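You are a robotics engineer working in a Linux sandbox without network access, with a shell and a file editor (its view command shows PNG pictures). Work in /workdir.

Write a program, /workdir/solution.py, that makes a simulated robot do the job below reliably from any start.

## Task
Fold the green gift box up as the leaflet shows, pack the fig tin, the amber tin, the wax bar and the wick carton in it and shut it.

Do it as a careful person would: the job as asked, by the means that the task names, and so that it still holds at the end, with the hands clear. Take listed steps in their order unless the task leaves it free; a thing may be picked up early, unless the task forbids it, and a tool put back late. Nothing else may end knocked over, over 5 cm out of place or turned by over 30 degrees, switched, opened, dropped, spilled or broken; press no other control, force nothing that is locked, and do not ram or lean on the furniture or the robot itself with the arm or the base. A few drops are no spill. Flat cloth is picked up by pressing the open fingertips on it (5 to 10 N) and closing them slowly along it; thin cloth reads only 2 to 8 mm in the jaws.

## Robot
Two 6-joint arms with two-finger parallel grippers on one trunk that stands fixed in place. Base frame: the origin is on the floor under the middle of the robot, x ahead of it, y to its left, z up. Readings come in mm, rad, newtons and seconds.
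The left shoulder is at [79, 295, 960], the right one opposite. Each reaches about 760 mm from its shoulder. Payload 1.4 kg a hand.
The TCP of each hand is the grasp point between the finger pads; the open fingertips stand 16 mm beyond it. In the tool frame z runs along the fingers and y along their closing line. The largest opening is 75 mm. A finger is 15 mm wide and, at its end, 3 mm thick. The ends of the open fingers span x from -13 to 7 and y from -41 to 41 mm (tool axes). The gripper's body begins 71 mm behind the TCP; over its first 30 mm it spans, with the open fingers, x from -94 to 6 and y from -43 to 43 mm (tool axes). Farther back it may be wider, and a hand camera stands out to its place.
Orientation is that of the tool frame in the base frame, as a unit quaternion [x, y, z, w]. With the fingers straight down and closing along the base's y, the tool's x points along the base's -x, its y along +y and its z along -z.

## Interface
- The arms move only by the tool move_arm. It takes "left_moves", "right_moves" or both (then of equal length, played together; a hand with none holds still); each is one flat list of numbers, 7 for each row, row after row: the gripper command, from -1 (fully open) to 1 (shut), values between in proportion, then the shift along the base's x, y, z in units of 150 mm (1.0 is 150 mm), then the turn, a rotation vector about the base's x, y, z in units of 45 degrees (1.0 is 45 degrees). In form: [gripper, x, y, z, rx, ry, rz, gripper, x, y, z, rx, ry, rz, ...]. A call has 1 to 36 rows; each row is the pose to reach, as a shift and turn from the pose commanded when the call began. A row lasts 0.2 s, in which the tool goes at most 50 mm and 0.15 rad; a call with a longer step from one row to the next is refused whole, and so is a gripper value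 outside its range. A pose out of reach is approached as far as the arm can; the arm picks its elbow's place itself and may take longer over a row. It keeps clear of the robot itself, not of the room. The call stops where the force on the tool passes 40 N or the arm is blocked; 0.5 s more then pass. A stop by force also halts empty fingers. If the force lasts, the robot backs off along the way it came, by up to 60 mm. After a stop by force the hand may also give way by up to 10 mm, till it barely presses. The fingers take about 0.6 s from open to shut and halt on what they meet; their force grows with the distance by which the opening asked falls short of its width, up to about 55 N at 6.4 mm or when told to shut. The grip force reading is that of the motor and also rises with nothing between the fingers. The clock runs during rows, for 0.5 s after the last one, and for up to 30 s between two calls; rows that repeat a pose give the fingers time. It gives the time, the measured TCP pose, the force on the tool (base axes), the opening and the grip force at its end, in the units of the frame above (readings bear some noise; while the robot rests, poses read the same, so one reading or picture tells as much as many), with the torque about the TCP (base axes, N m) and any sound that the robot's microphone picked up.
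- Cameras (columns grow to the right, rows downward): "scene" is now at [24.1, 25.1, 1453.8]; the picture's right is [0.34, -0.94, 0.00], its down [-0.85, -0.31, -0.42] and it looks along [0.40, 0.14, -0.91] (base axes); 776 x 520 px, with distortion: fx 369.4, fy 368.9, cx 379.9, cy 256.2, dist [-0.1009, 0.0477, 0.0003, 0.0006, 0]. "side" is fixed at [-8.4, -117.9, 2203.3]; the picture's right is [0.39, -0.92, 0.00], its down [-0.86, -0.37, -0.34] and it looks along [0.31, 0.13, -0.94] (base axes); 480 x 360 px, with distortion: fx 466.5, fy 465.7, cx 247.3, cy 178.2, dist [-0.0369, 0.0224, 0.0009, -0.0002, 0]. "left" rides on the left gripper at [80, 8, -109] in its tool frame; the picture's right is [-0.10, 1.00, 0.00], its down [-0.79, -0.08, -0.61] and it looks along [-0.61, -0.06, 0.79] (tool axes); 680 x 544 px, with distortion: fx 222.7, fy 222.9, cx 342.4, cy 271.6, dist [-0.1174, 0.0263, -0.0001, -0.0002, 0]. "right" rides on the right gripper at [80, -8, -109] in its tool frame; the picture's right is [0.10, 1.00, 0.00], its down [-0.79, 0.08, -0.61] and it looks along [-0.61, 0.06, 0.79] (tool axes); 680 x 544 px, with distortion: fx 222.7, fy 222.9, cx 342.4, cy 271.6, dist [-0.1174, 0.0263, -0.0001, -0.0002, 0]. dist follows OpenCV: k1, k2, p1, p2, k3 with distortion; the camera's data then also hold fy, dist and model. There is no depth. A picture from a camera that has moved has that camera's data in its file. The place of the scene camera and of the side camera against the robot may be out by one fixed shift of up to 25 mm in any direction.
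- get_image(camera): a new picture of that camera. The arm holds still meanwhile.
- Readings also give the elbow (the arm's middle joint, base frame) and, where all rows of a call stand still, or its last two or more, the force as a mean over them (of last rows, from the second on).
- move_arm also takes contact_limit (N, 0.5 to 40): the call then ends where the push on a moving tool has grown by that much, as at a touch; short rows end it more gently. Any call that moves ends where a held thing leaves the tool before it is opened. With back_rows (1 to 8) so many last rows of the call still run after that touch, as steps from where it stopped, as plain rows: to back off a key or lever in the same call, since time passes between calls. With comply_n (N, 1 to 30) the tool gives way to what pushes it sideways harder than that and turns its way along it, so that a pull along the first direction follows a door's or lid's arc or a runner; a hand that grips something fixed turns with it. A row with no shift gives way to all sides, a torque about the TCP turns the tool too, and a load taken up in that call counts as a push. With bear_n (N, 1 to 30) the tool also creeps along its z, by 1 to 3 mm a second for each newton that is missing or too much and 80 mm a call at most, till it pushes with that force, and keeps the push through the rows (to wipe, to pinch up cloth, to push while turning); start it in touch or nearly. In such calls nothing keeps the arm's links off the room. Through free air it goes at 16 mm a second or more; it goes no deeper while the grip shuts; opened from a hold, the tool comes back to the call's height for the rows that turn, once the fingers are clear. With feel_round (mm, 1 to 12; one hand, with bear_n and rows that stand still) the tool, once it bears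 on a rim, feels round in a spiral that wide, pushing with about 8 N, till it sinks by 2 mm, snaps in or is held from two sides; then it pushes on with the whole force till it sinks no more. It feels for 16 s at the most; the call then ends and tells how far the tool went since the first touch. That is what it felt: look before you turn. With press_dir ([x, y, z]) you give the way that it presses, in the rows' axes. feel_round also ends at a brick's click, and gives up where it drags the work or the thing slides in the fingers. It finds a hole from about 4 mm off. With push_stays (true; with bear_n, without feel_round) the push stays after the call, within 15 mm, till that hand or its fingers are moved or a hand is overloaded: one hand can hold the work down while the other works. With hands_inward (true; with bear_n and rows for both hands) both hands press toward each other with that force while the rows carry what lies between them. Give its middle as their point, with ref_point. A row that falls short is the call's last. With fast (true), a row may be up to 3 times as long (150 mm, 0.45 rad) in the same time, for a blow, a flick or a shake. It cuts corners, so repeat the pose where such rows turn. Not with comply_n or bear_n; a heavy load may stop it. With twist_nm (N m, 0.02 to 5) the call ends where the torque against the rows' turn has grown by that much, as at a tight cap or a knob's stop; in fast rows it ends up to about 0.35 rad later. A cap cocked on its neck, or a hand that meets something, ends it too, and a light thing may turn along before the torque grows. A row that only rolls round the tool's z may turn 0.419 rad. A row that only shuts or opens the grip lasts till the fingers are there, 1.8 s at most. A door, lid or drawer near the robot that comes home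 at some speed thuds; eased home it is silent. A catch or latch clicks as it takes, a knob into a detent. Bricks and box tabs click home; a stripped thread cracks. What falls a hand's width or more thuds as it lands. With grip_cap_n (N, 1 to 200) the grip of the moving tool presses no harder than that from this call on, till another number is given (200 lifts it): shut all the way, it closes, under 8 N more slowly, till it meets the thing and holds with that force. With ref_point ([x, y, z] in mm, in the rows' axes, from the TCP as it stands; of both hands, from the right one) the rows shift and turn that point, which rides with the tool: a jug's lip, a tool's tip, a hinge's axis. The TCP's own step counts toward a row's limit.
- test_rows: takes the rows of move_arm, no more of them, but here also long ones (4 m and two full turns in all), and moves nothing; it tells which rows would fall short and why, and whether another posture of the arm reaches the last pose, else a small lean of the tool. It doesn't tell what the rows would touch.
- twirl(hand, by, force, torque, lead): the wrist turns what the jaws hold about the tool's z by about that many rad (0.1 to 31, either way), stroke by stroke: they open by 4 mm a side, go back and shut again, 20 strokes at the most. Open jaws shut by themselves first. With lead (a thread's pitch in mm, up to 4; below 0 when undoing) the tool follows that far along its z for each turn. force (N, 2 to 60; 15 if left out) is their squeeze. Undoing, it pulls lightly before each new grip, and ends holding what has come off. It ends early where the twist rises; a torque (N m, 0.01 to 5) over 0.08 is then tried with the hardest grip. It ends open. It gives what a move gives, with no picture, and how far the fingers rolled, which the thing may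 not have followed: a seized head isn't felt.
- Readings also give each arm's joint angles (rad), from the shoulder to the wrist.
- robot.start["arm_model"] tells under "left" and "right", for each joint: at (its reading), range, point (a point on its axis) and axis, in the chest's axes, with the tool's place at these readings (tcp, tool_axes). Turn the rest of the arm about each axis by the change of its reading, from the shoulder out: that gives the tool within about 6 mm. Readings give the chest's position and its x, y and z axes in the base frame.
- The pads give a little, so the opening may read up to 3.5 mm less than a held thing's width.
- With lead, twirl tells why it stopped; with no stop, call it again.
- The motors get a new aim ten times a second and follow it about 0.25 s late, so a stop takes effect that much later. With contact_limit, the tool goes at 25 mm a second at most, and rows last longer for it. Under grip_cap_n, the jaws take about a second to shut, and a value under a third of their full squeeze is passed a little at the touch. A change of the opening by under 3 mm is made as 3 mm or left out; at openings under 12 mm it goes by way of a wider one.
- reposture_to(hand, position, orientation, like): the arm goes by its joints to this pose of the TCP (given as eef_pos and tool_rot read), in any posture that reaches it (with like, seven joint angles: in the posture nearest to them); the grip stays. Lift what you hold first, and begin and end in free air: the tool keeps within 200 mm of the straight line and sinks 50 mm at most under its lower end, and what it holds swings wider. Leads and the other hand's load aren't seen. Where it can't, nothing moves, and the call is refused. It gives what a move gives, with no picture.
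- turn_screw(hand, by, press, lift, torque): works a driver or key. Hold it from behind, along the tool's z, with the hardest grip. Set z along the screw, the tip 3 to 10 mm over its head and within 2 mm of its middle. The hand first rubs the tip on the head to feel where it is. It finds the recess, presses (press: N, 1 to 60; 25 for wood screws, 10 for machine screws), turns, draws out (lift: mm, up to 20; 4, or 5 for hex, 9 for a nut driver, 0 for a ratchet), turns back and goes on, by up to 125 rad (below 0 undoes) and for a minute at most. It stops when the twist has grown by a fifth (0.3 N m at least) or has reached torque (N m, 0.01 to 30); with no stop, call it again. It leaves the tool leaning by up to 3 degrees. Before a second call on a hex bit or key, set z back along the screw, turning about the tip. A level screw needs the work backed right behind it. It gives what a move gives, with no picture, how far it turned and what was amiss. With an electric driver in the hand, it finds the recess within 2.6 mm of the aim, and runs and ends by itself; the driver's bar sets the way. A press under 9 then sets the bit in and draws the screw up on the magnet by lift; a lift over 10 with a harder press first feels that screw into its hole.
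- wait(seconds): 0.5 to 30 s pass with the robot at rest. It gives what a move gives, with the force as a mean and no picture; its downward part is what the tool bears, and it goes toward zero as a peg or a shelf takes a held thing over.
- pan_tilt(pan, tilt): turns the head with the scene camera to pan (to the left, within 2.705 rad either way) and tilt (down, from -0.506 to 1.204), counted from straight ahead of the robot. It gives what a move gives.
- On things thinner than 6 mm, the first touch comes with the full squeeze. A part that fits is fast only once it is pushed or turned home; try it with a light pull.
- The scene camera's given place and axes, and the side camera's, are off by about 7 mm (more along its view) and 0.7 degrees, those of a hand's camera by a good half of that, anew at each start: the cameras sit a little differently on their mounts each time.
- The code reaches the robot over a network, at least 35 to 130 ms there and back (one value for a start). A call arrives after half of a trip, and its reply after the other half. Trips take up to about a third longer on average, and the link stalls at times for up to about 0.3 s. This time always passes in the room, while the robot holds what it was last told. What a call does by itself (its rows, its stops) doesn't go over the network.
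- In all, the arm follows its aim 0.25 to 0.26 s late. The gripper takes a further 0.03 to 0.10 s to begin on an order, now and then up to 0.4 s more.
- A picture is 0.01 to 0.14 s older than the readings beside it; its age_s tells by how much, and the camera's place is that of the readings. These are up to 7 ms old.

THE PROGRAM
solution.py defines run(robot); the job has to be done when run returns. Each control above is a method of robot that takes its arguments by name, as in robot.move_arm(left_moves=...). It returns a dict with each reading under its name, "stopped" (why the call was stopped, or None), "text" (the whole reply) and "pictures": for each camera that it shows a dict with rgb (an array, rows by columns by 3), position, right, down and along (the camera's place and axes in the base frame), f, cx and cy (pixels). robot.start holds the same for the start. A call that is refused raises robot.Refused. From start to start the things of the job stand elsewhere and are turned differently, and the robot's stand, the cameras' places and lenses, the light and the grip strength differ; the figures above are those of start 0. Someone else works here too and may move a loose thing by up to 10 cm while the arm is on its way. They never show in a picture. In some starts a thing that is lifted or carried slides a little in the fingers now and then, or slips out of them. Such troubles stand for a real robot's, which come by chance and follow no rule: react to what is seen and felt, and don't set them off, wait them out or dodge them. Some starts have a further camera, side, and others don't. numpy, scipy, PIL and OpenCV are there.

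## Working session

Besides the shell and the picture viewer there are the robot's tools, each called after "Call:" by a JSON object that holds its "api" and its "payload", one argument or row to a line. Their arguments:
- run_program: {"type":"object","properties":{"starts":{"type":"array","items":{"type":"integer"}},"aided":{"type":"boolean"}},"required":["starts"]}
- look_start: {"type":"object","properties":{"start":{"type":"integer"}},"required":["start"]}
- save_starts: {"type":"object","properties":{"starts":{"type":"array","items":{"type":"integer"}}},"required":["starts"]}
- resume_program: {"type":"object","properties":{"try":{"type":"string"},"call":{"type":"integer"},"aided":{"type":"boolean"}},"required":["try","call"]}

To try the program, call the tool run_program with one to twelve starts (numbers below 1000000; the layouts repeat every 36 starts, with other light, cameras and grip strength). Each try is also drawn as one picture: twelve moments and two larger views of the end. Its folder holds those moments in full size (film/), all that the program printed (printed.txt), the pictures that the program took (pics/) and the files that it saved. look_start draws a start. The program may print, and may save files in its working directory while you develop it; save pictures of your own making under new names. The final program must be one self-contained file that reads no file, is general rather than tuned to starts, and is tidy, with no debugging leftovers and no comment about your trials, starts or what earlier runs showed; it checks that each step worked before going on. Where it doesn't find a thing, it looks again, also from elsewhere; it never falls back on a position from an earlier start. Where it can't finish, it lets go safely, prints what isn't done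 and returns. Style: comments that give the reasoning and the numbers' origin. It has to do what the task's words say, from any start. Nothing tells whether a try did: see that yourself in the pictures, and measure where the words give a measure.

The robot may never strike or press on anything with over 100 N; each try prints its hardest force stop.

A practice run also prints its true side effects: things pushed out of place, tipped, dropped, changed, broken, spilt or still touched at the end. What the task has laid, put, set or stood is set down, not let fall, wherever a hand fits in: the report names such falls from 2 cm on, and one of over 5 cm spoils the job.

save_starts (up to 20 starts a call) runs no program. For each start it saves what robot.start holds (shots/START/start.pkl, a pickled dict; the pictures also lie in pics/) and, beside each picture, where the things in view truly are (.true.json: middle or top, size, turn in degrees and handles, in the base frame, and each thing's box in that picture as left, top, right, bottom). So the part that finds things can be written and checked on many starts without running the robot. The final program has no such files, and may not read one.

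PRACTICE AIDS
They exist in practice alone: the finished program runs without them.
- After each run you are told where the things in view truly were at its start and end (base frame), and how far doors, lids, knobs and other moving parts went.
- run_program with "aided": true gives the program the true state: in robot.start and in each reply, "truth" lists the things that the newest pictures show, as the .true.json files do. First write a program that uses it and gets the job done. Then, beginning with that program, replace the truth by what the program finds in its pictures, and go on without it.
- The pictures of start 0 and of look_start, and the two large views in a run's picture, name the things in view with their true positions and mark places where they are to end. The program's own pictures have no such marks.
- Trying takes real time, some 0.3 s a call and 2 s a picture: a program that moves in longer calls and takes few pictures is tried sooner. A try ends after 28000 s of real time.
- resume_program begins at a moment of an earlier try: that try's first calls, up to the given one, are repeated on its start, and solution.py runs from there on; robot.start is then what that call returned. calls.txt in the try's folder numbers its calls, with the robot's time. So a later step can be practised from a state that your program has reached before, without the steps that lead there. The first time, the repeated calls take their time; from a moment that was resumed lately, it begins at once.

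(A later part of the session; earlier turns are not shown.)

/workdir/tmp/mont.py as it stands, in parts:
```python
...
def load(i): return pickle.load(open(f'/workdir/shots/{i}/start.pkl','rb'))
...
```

View /workdir/tmp/mont0.png

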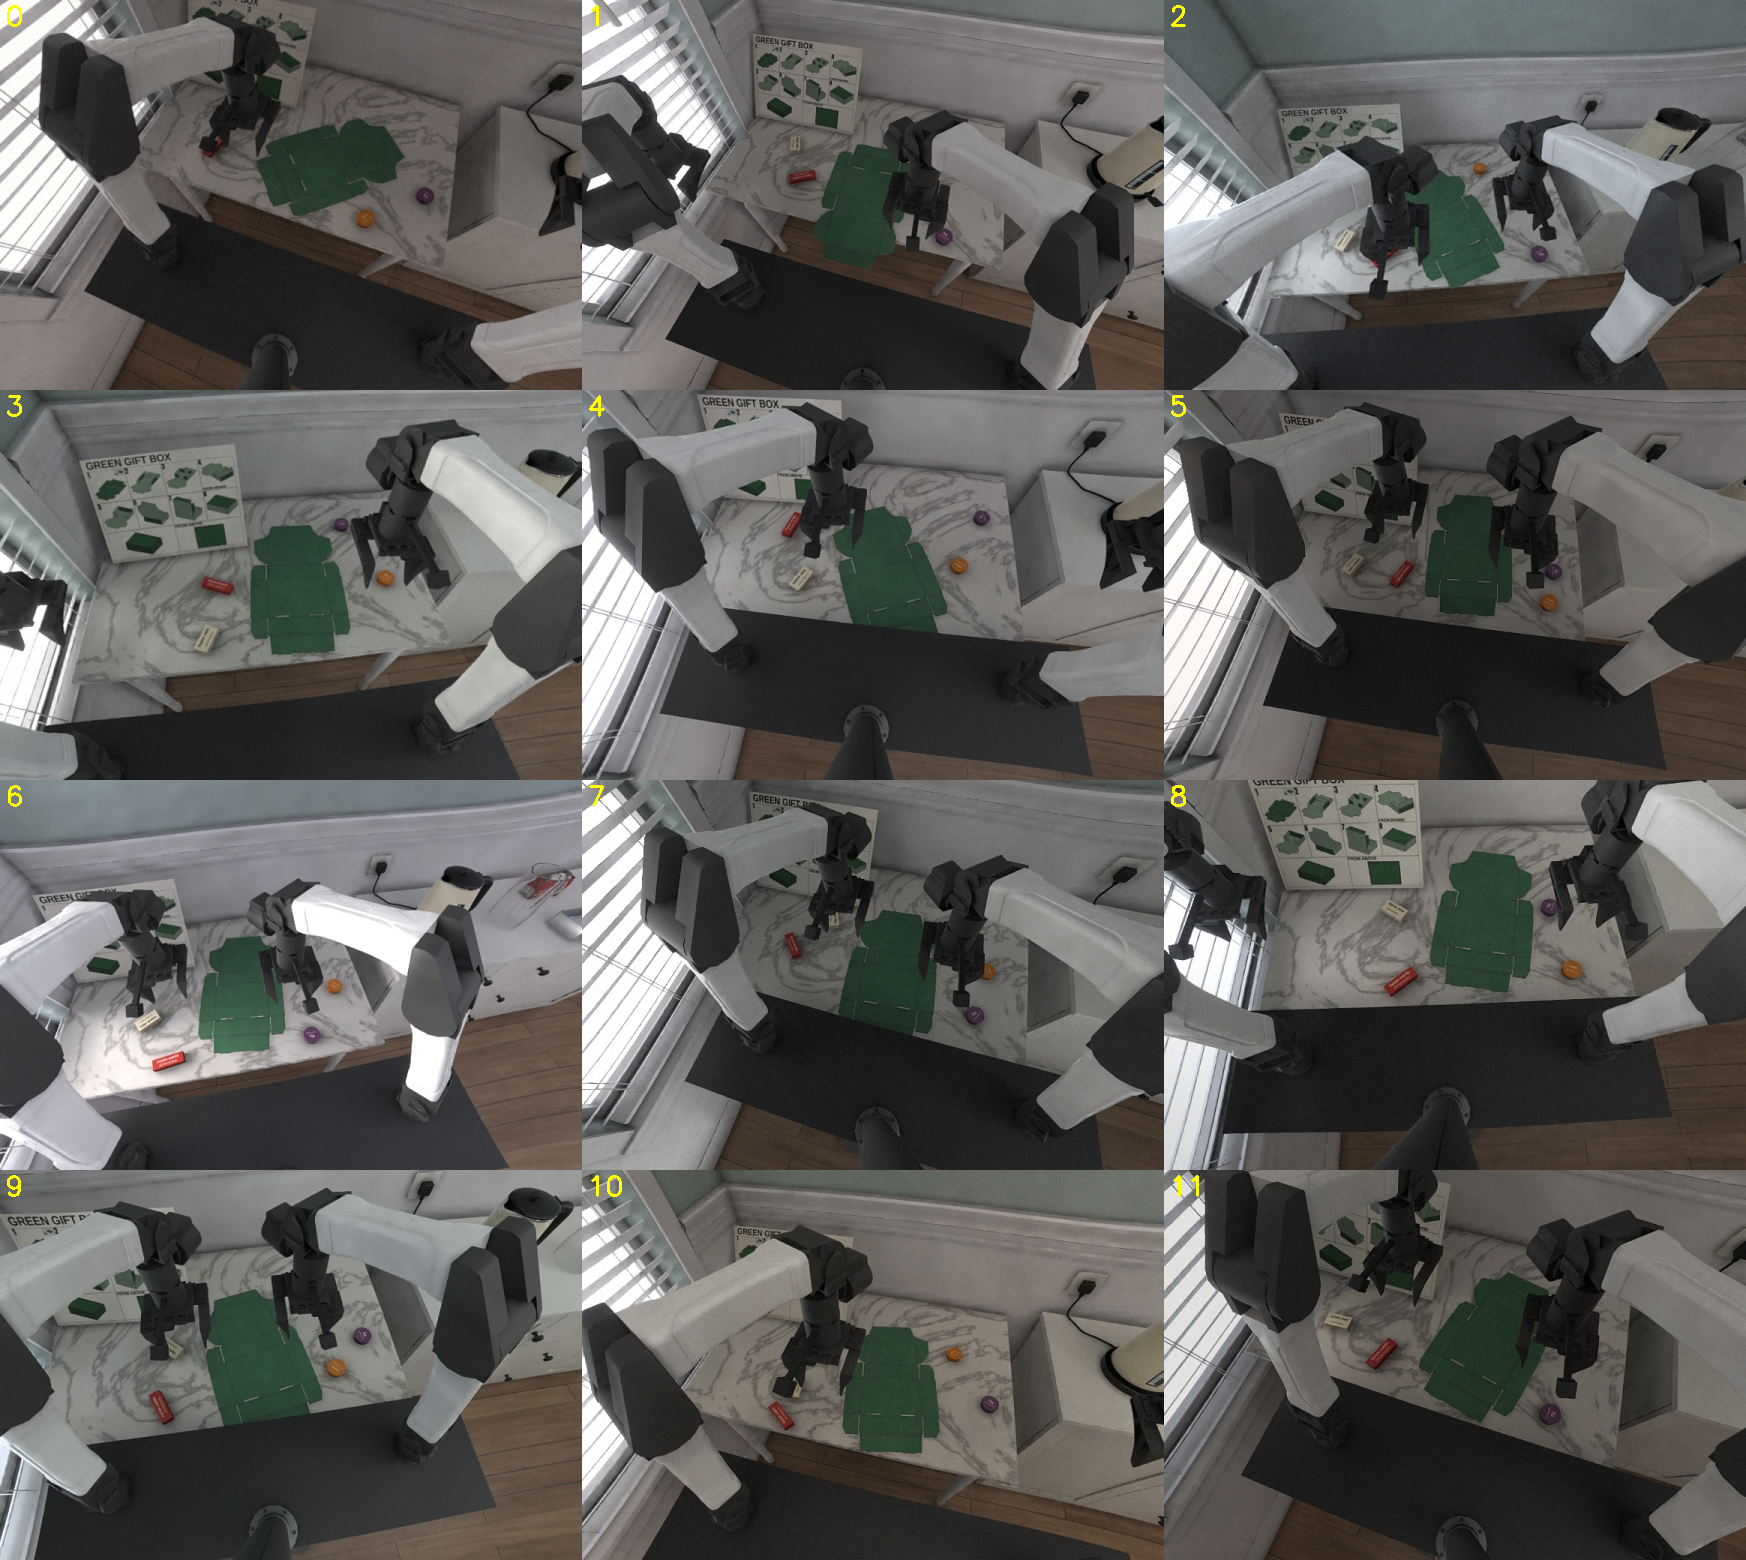

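View /workdir/tmp/mont1.png

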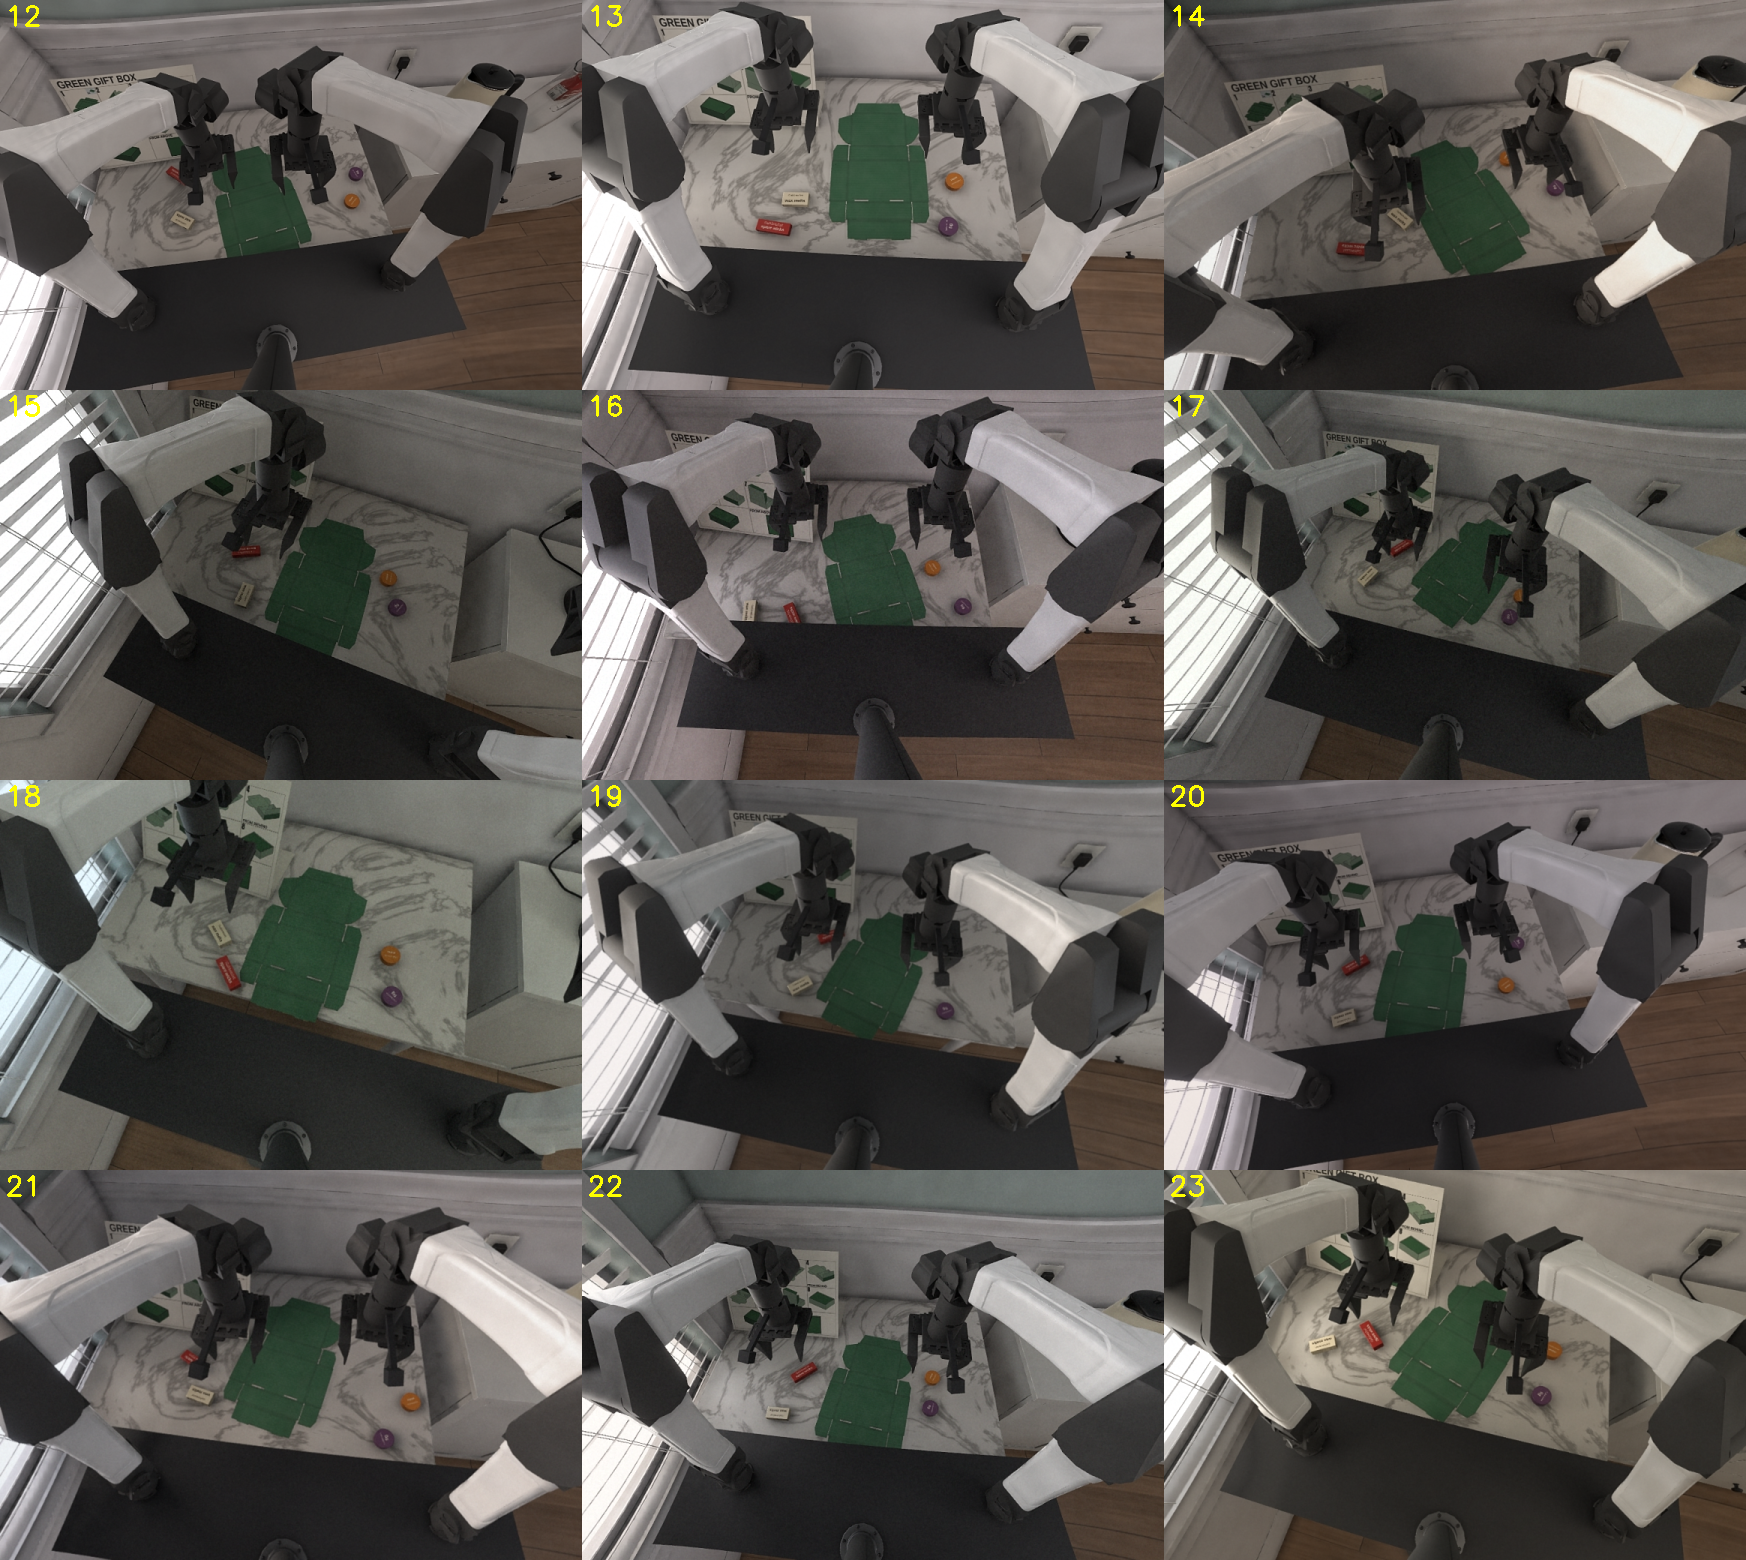

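View /workdir/tmp/mont2.png

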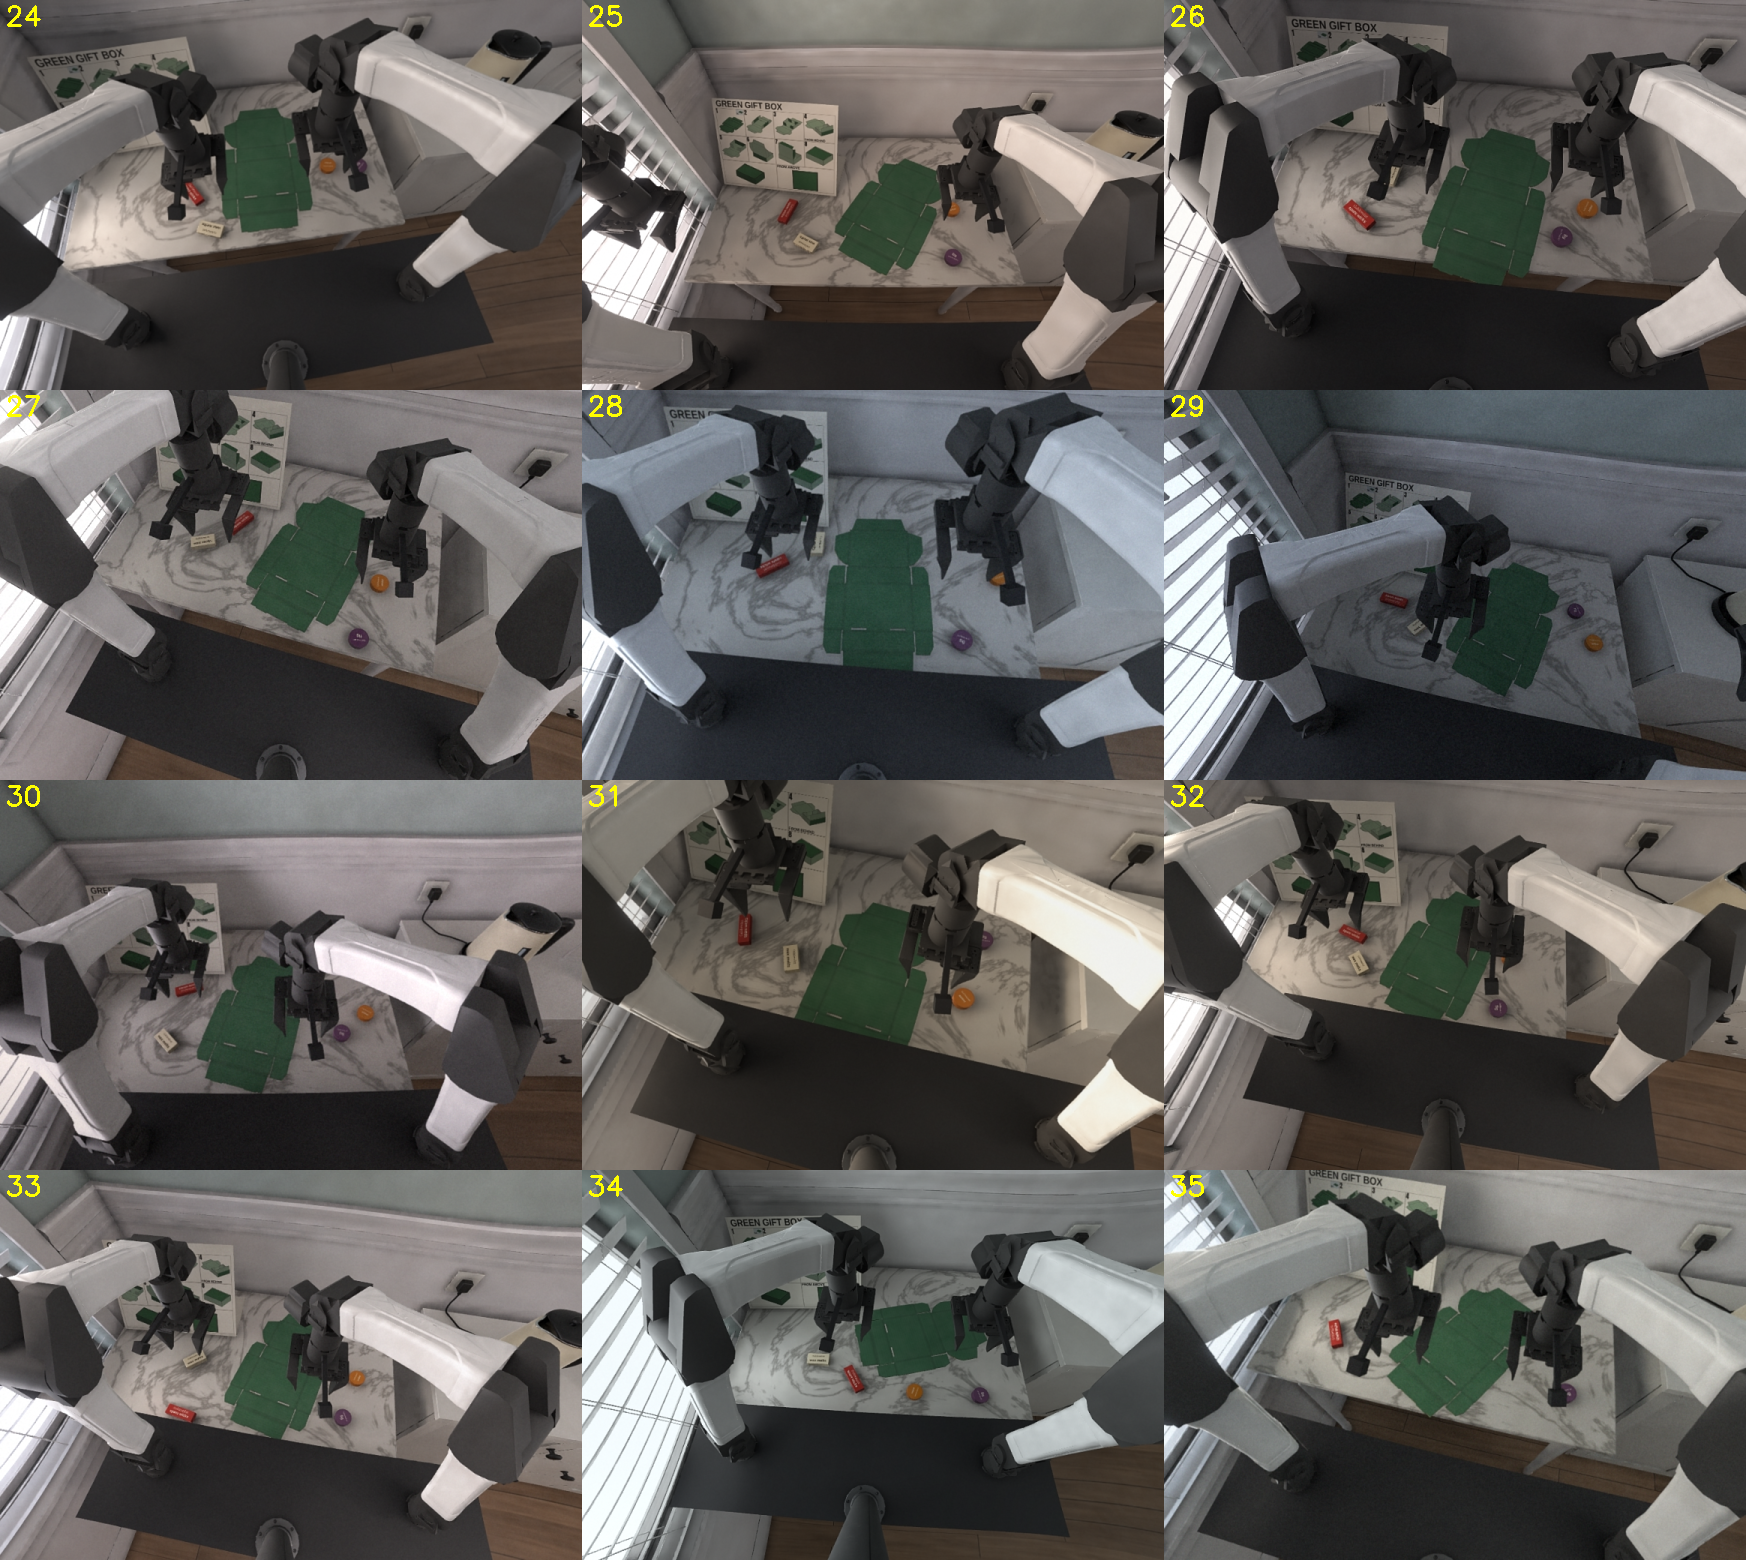

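```bash
cd /workdir; python3 - <<'E'
import json,glob,pickle,numpy as np
al={}
for i in range(36):
    th={}
    for f in glob.glob(f'/workdir/shots/{i}/pics/*.true.json'):
        for t in json.load(open(f))['things']: th[t['name']]=t
    b=th['green gift box']
    a=np.radians(b['yaw']+90); R=np.array([[np.cos(a),-np.sin(a)],[np.sin(a),np.cos(a)]])
    # refine the yaw from pivots
    c=np.array(b['centre'][:2])
    if 'green gift box left front ear' in th and 'green gift box right front ear' in th:
        d=np.array(th['green gift box left front ear']['centre'][:2])-np.array(th['green gift box right front ear']['centre'][:2])
        a=np.arctan2(d[1],d[0])-np.pi/2; R=np.array([[np.cos(a),-np.sin(a)],[np.sin(a),np.cos(a)]])
    for n,t in th.items():
        if n.startswith('green'):
            for k in ['centre','pivot','top']:
                if k in t: al.setdefault((n,k),[]).append(R.T@(np.array(t[k][:2])-c))
            if 'handles' in t: al.setdefault((n,'handle'),[]).append(R.T@(np.array(t['handles'][0][:2])-c))
            if 'axis' in t: al.setdefault((n,'axis'),[]).append(R.T@(np.array(t['axis'][:2])))
for k,v in sorted(al.items()): print(k,len(v),np.round(np.mean(v,0),2),np.round(np.std(v,0),2))
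E
```

```text
('green gift box', 'centre') 36 [0. 0.] [0. 0.]
('green gift box back wall', 'axis') 32 [ 0. -1.] [0. 0.]
('green gift box back wall', 'centre') 32 [90.01 -0.1 ] [0.38 0.52]
('green gift box back wall', 'pivot') 32 [65.58 -0.08] [0.41 0.53]
('green gift box front wall', 'axis') 33 [-0.  1.] [0. 0.]
('green gift box front wall', 'centre') 33 [-9.002e+01 -6.000e-02] [0.38 0.38]
('green gift box front wall', 'pivot') 33 [-65.57  -0.11] [0.39 0.39]
('green gift box inner wall', 'axis') 27 [0. 1.] [0. 0.]
('green gift box inner wall', 'centre') 27 [-1.4383e+02 -2.0000e-02] [0.37 0.47]
('green gift box inner wall', 'handle') 27 [-1.5975e+02 -8.0000e-02] [0.43 0.36]
('green gift box inner wall', 'pivot') 27 [-1.1994e+02 -1.0000e-01] [0.4  0.51]
('green gift box inside', 'top') 36 [ 1.57 -0.07] [0.49 0.39]
('green gift box left back ear', 'axis') 26 [-0. -1.] [0. 0.]
('green gift box left back ear', 'centre') 26 [ 89.37 110.18] [0.46 0.46]
('green gift box left back ear', 'handle') 26 [109.63 100.38] [0.43 0.46]
('green gift box left back ear', 'pivot') 26 [ 62.82 111.02] [0.47 0.48]
('green gift box left front ear', 'axis') 32 [-0.  1.] [0. 0.]
('green gift box left front ear', 'centre') 32 [-91.8  110.35] [0.31 0.47]
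('green gift box left front ear', 'handle') 32 [-114.65  100.43] [0.45 0.46]
('green gift box left front ear', 'pivot') 32 [-62.74 111.07] [0.36 0.45]
('green gift box left lid wing', 'axis') 9 [ 1. -0.] [0. 0.]
('green gift box left lid wing', 'centre') 9 [178.68 100.18] [0.41 0.64]
('green gift box left lid wing', 'handle') 9 [190.06 114.9 ] [0.58 0.65]
('green gift box left lid wing', 'pivot') 9 [175.76  81.94] [0.57 0.61]
('green gift box left side', 'axis') 31 [1. 0.] [0. 0.]
('green gift box left side', 'centre') 31 [3.0000e-02 1.1061e+02] [0.36 0.43]
('green gift box left side', 'pivot') 31 [ 0.13 86.13] [0.37 0.41]
('green gift box lid', 'axis') 5 [-0. -1.] [0. 0.]
('green gift box lid', 'centre') 5 [175.51  -0.61] [0.63 0.68]
('green gift box lid', 'pivot') 5 [113.96  -0.3 ] [0.31 0.4 ]
('green gift box lid flap', 'axis') 1 [-0. -1.] [0. 0.]
('green gift box lid flap', 'centre') 1 [257.28  -1.47] [0. 0.]
('green gift box lid flap', 'handle') 1 [270.31  -1.15] [0. 0.]
('green gift box lid flap', 'pivot') 1 [237.25  -1.42] [0. 0.]
('green gift box right back ear', 'axis') 26 [-0. -1.] [0. 0.]
('green gift box right back ear', 'centre') 26 [  89.37 -110.45] [0.43 0.45]
('green gift box right back ear', 'handle') 26 [ 109.48 -106.3 ] [0.47 0.45]
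('green gift box right back ear', 'pivot') 26 [  62.64 -111.27] [0.49 0.49]
('green gift box right front ear', 'axis') 34 [0. 1.] [0. 0.]
('green gift box right front ear', 'centre') 34 [ -91.84 -110.41] [0.3 0.5]
('green gift box right front ear', 'handle') 34 [-114.6  -106.26] [0.36 0.44]
('green gift box right front ear', 'pivot') 34 [ -62.63 -111.27] [0.5  0.39]
('green gift box right lid wing', 'axis') 8 [-1. -0.] [0. 0.]
('green gift box right lid wing', 'centre') 8 [ 178.67 -100.67] [0.37 0.32]
('green gift box right lid wing', 'handle') 8 [ 190.17 -115.33] [0.3  0.45]
('green gift box right lid wing', 'pivot') 8 [175.89 -82.36] [0.31 0.27]
('green gift box right side', 'axis') 33 [-1. -0.] [0. 0.]
('green gift box right side', 'centre') 33 [ 1.0000e-02 -1.1077e+02] [0.43 0.44]
('green gift box right side', 'pivot') 33 [  0.11 -86.28] [0.34 0.39]
('green gift box wall top', 'axis') 30 [-0.  1.] [0. 0.]
('green gift box wall top', 'centre') 30 [-117.08   -0.21] [0.36 0.43]
('green gift box wall top', 'pivot') 30 [-114.07   -0.21] [0.38 0.46]
```

```bash
cd /workdir; cat > tmp/geo.py <<'E'
import numpy as np, cv2, pickle, json, glob
def load(i): return pickle.load(open(f'/workdir/shots/{i}/start.pkl','rb'))
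def truth(i):
    th={}
    for f in glob.glob(f'/workdir/shots/{i}/pics/*.true.json'):
        for t in json.load(open(f))['things']: th[t['name']]=t
    return th
def loadpic(path):
    p=json.load(open(path[:-4]+'.json'))
    for k in ['position','right','down','along','dist']: p[k]=np.array(p[k],float)
    p['rgb']=cv2.imread(path)[...,::-1].copy()
    return p
def project(p,X):
    X=np.asarray(X,float)-p['position']
    z=X@p['along']; x=X@p['right']/z; y=X@p['down']/z
    k1,k2,p1,p2,k3=p['dist']; r2=x*x+y*y
    s=1+k1*r2+k2*r2*r2+k3*r2**3
    xd=x*s+2*p1*x*y+p2*(r2+2*x*x); yd=y*s+p1*(r2+2*y*y)+2*p2*x*y
    return np.stack([p['f']*xd+p['cx'],p['fy']*yd+p['cy']],-1)
def rays(p,uv):
    uv=np.asarray(uv,float)
    xd=(uv[...,0]-p['cx'])/p['f']; yd=(uv[...,1]-p['cy'])/p['fy']
    x,y=xd.copy(),yd.copy(); k1,k2,p1,p2,k3=p['dist']
    for _ in range(20):
        r2=x*x+y*y; s=1+k1*r2+k2*r2*r2+k3*r2**3
        x=(xd-2*p1*x*y-p2*(r2+2*x*x))/s; y=(yd-p1*(r2+2*y*y)-2*p2*x*y)/s
    return x[...,None]*p['right']+y[...,None]*p['down']+p['along']
def onplane(p,uv,z):
    d=rays(p,uv); t=(z-p['position'][2])/d[...,2]
    return p['position']+d*t[...,None]
def ortho(p,o,ex,ey,w,h,s):
    u,v=np.meshgrid(np.arange(w),np.arange(h))
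    X=np.asarray(o,float)+(u[...,None]*np.asarray(ex)+v[...,None]*np.asarray(ey))*s
    m=project(p,X).astype(np.float32)
    return cv2.remap(p['rgb'],m[...,0],m[...,1],cv2.INTER_CUBIC)
E
python3 - <<'E'
import sys; sys.path.insert(0,'/workdir/tmp')
from geo import *
s=load(3); p=s['pictures']['scene']
print(onplane(p,np.array([[150,228],[330,207]]),740))
print(onplane(p,np.array([[100,392],[598,335],[560,140],[130,180]]),740))
print(s['text'])
im=p['rgb'][60:240,95:340]
cv2.imwrite('/workdir/tmp/a.png',cv2.resize(im,None,fx=5,fy=5,interpolation=cv2.INTER_CUBIC)[...,::-1])
E
```

```text
[[664.88145899 452.6151271  740.        ]
 [671.78728628  27.98529297 740.        ]]
[[ 286.29319896  476.1535331   740.        ]
 [ 281.03765291 -472.62070193  740.        ]
 [ 838.49639953 -612.0685234   740.        ]
 [ 833.75771238  538.67778218  740.        ]]
t: 0.0
left_eef_pos: [292.2, 419.8, 952.2]
left_tool_rot: [-0.003, 1.0, 0.004, -0.004]
left_ft_force: [0.2, -0.3, 0.1]
left_wrist_torque: [0.03, 0.01, 0.02]
left_grip_width: 75.2
left_grip_force: 0.0
left_joint angles: [-0.405, 0.12, 0.0, 1.81, 1.216, 1.581, -0.4]
left_elbow: [107.9, 320.1, 1222.1]
right_eef_pos: [315.3, -237.3, 1022.4]
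right_tool_rot: [-0.001, 1.0, 0.004, 0.002]
right_ft_force: [-0.4, -0.6, 0.6]
right_wrist_torque: [0.0, -0.02, 0.01]
right_grip_width: 75.2
right_grip_force: 0.0
right_joint angles: [0.202, 0.136, 0.0, 1.511, 1.489, 1.562, 0.202]
right_elbow: [114.9, -289.1, 1222.0]
chest position: [0.1, -0.2, 959.9]
chest axes: [[1.0, 0.0, 0.0], [0.0, 1.0, 0.0], [0.0, 0.0, 1.0]]
head pan, tilt: [-0.126, 0.986]
```

View /workdir/tmp/a.png

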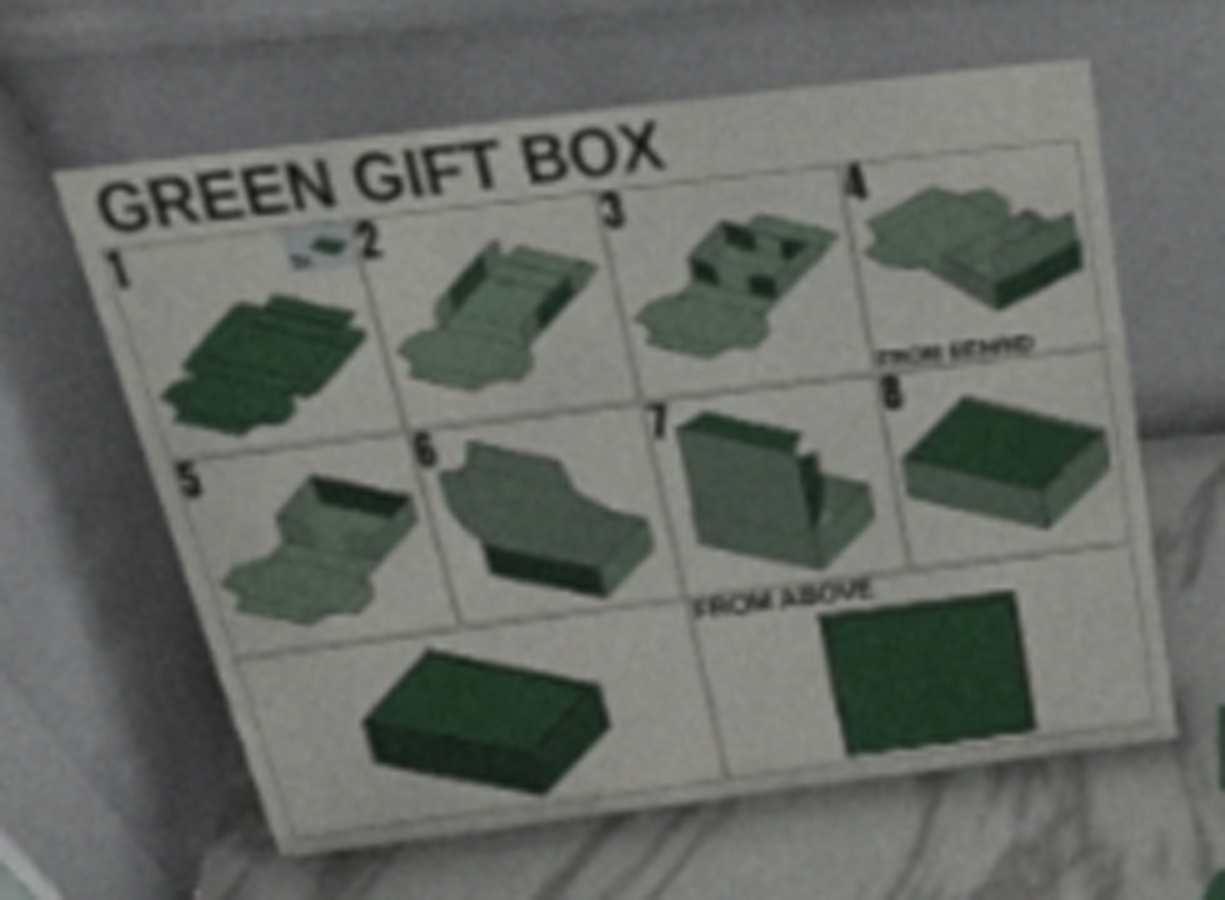

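```bash
cd /workdir; cat > solution.py <<'E'
import numpy as np, pickle
from scipy.spatial.transform import Rotation as Rot
DOWN=np.diag([-1.,1,-1])
def rv(v): return Rot.from_rotvec(v).as_matrix()
def run(robot):
    s=robot.start
    P={h:np.array(s[h+'_eef_pos']) for h in ('left','right')}
    Rm={h:Rot.from_quat(s[h+'_tool_rot']).as_matrix() for h in P}
    def go(h,p,R,g=-1,**kw):
        d=np.array(p)-P[h]; w=Rot.from_matrix(R@Rm[h].T).as_rotvec()
        n=int(max(1,np.ceil(np.linalg.norm(d)/30),np.ceil(np.linalg.norm(w)/0.12)))
        rows=[]
        for i in range(1,n+1): rows+= [g,*(d*i/n/150),*(w*i/n/(np.pi/4))]
        rows+=rows[-7:]*2
        r=robot.move_arm(**{h+'_moves':[float(x) for x in rows]},**kw)
        P[h]=np.array(p,float); Rm[h]=R
        print('GO',h,p); print(r['text']); print(list(r.keys()), list(r.get('pictures',{}).keys()))
        return r
    def pic(c):
        r=robot.get_image(camera=c); print(r['text']); print(list(r.keys()))
    go('left',[450,330,960],rv([0,-0.6,0])@DOWN)
    pic('left')
    go('left',[590,350,960],rv([0,-1.1,0])@DOWN)
    pic('left')
    go('left',[590,170,960],rv([0,-1.1,0])@DOWN)
    pic('left')
    go('left',[620,260,900],rv([0,-1.1,0])@DOWN)
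    pic('left')
    go('left',[350,330,960],DOWN)
    for x in (380,450,520,590,660):
        go('right',[x,-108,830],rv([0,0.0,0])@DOWN)
        pic('right')
    go('right',[400,-400,950],DOWN)
    pic('scene')
    print(robot.test_rows(left_moves=[-1,0,0,0,0,2,0])['text'])
    print(robot.wait(seconds=1)['text'])
    print(dir(robot))
E
```

```text
(no output)
```

Call:
{"api": "run_program", "payload": {
  "starts": [3],
  "aided": true
}}

```text
start 3: the program ran to its end; ended at 24 s after 23 calls; force stops 0; side effects: none; picture: runs/003_start3/film.png
truly, at the start (base frame, mm): green gift box middle [465.0, -108.0, 741.0], turned -93.0 degrees; fig tin middle [721.0, -292.0, 749.0], turned -63.0 degrees; green gift box inside top [467.0, -108.0, 742.0], turned -93.0 degrees; amber tin middle [493.0, -373.0, 749.0], turned 46.0 degrees; wax bar middle [359.0, 144.0, 749.0], turned 155.0 degrees; wick carton middle [522.0, 118.0, 749.0], turned 65.0 degrees; slat thirty of the second blind middle [212.0, 555.0, 944.0], turned to 0.0 degrees (shut -45.0, open 35.0); slat twenty-nine of the second blind middle [212.0, 555.0, 989.0], turned to 0.0 degrees (shut -45.0, open 35.0); slat thirty-one of the second blind middle [212.0, 555.0, 899.0], turned to 0.0 degrees (shut -45.0, open 35.0); slat twenty-eight of the second blind middle [212.0, 555.0, 1035.0], turned to 0.0 degrees (shut -45.0, open 35.0); slat thirty-two of the second blind middle [212.0, 555.0, 854.0], turned to 0.0 degrees (shut -45.0, open 35.0); slat twenty-seven of the second blind middle [212.0, 555.0, 1080.0], turned to 0.0 degrees (shut -45.0, open 35.0); slat thirty-three of the second blind middle [212.0, 555.0, 809.0], turned to 0.0 degrees (shut -45.0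, open 35.0); slat thirty-four of the second blind middle [212.0, 555.0, 763.0], turned to 0.0 degrees (shut -45.0, open 35.0); slat thirty-five of the second blind middle [212.0, 555.0, 718.0], turned to 0.0 degrees (shut -45.0, open 35.0); green gift box right front ear middle [367.0, -213.0, 741.0], turned to -0.0 degrees (shut 90.0, open 0.0)
truly, at the end (base frame, mm): green gift box middle [465.0, -108.0, 741.0], turned -93.0 degrees; fig tin middle [721.0, -292.0, 749.0], turned -63.0 degrees; green gift box inside top [467.0, -108.0, 742.0], turned -93.0 degrees; amber tin middle [493.0, -373.0, 749.0], turned 46.0 degrees; wax bar middle [359.0, 144.0, 749.0], turned 155.0 degrees; wick carton middle [522.0, 118.0, 749.0], turned 65.0 degrees; slat thirty of the second blind middle [212.0, 555.0, 944.0], turned to 0.0 degrees (shut -45.0, open 35.0); slat twenty-nine of the second blind middle [212.0, 555.0, 989.0], turned to 0.0 degrees (shut -45.0, open 35.0); slat thirty-one of the second blind middle [212.0, 555.0, 899.0], turned to 0.0 degrees (shut -45.0, open 35.0); slat twenty-eight of the second blind middle [212.0, 555.0, 1035.0], turned to 0.0 degrees (shut -45.0, open 35.0); slat thirty-two of the second blind middle [212.0, 555.0, 854.0], turned to 0.0 degrees (shut -45.0, open 35.0); slat thirty-three of the second blind middle [212.0, 555.0, 809.0], turned to 0.0 degrees (shut -45.0, open 35.0); green gift box right front ear middle [367.0, -213.0, 741.0], turned to -0.0 degrees (shut 90.0, open 0.0); slat thirty-four of the second blind middle [212.0, 555.0, 763.0], turned to 0.0 degrees (shut -45.0, open 35.0); green gift box right side middle [459.0, -218.0, 741.0], turned to -0.0 degrees (shut 90.0, open 0.0); slat thirty-five of the second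 blind middle [212.0, 555.0, 718.0], turned to 0.0 degrees (shut -45.0, open 35.0)
truly, parts that move: slat thirty of the second blind turns from -45 (shut) to 35 (open) degrees: 0 at the start, 0 to 0 on the way, 0 at the end; slat twenty-nine of the second blind turns from -45 (shut) to 35 (open) degrees: 0 at the start, 0 to 0 on the way, 0 at the end; slat thirty-one of the second blind turns from -45 (shut) to 35 (open) degrees: 0 at the start, 0 to 0 on the way, 0 at the end; slat twenty-eight of the second blind turns from -45 (shut) to 35 (open) degrees: 0 at the start, 0 to 0 on the way, 0 at the end; slat thirty-two of the second blind turns from -45 (shut) to 35 (open) degrees: 0 at the start, 0 to 0 on the way, 0 at the end; slat twenty-seven of the second blind turns from -45 (shut) to 35 (open) degrees: 0 at the start, 0 to 0 on the way, 0 at the end; slat thirty-three of the second blind turns from -45 (shut) to 35 (open) degrees: 0 at the start, 0 to 0 on the way, 0 at the end; slat thirty-four of the second blind turns from -45 (shut) to 35 (open) degrees: 0 at the start, 0 to 0 on the way, 0 at the end
.5, 948.6]
right_tool_rot: [0.001, 1.0, -0.003, 0.002]
right_ft_force: [3.5, -0.4, 0.4]
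right_mean force: [2.7, -0.52, 0.67]
right_wrist_torque: [-0.09, 0.01, -0.03]
right_grip_width: 75.2
right_grip_force: 0.0
right_joint angles: [-0.419, -0.061, 0.0, 2.007, 1.189, 1.574, -0.419]
right_elbow: [64.1, -301.8, 1224.1]
right joints allow a turn about the tool's z of: [2.618, -1.571]
chest position: [0.1, -0.2, 959.9]
chest axes: [[1.0, 0.0, 0.0], [0.0, 1.0, 0.0], [0.0, 0.0, 1.0]]
head pan, tilt: [-0.126, 0.986]
['stopped', 'text', 't', 'left_eef_pos', 'left_tool_rot', 'left_ft_force', 'left_mean force', 'left_wrist_torque', 'left_grip_width', 'left_grip_force', 'left_joint angles', 'left_elbow', 'right_eef_pos', 'right_tool_rot', 'right_ft_force', 'right_mean force', 'right_wrist_torque', 'right_grip_width', 'right_grip_force', 'right_joint angles', 'right_elbow', "right joints allow a turn about the tool's z of", 'chest position', 'chest axes', 'head pan, tilt', 'truth', 'pictures'] []
taken
['stopped', 'text', 'taken', 'truth', 'pictures']
left hand would fall short: row 1 (row 1: joint 4 at its end (1 is at the shoulder); short by 2.0 mm and 1.309 rad; no clear posture reaches the last pose from here)
t: 24.0
left_eef_pos: [347.6, 328.3, 954.8]
left_tool_rot: [0.001, 1.0, -0.002, -0.009]
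left_ft_force: [0.9, -0.8, -1.0]
left_mean force: [0.13, -0.54, -1.2]
left_wrist_torque: [-0.01, -0.02, 0.06]
left_grip_width: 75.2
left_grip_force: 0.0
left_joint angles: [-0.086, 0.251, 0.0, 1.644, 1.264, 1.569, -0.087]
left_elbow: [145.0, 307.1, 1216.0]
right_eef_pos: [248.9, -404.5, 948.6]
right_tool_rot: [0.001, 1.0, -0.003, 0.002]
right_ft_force: [0.9, 0.0, 0.9]
right_mean force: [2.59, -0.04, 0.73]
right_wrist_torque: [-0.08, -0.02, -0.07]
right_grip_width: 75.2
right_grip_force: 0.0
right_joint angles: [-0.419, -0.061, 0.0, 2.009, 1.189, 1.574, -0.419]
right_elbow: [64.1, -301.8, 1224.1]
chest position: [0.1, -0.2, 959.9]
chest axes: [[1.0, 0.0, 0.0], [0.0, 1.0, 0.0], [0.0, 0.0, 1.0]]
head pan, tilt: [-0.126, 0.986]
['Refused', '__class__', '__delattr__', '__dict__', '__dir__', '__doc__', '__eq__', '__firstlineno__', '__format__', '__ge__', '__getattr__', '__getattribute__', '__getstate__', '__gt__', '__hash__', '__init__', '__init_subclass__', '__le__', '__lt__', '__module__', '__ne__', '__new__', '__reduce__', '__reduce_ex__', '__repr__', '__setattr__', '__sizeof__', '__static_attributes__', '__str__', '__subclasshook__', '__weakref__', '_answer', '_n', 'start']
```

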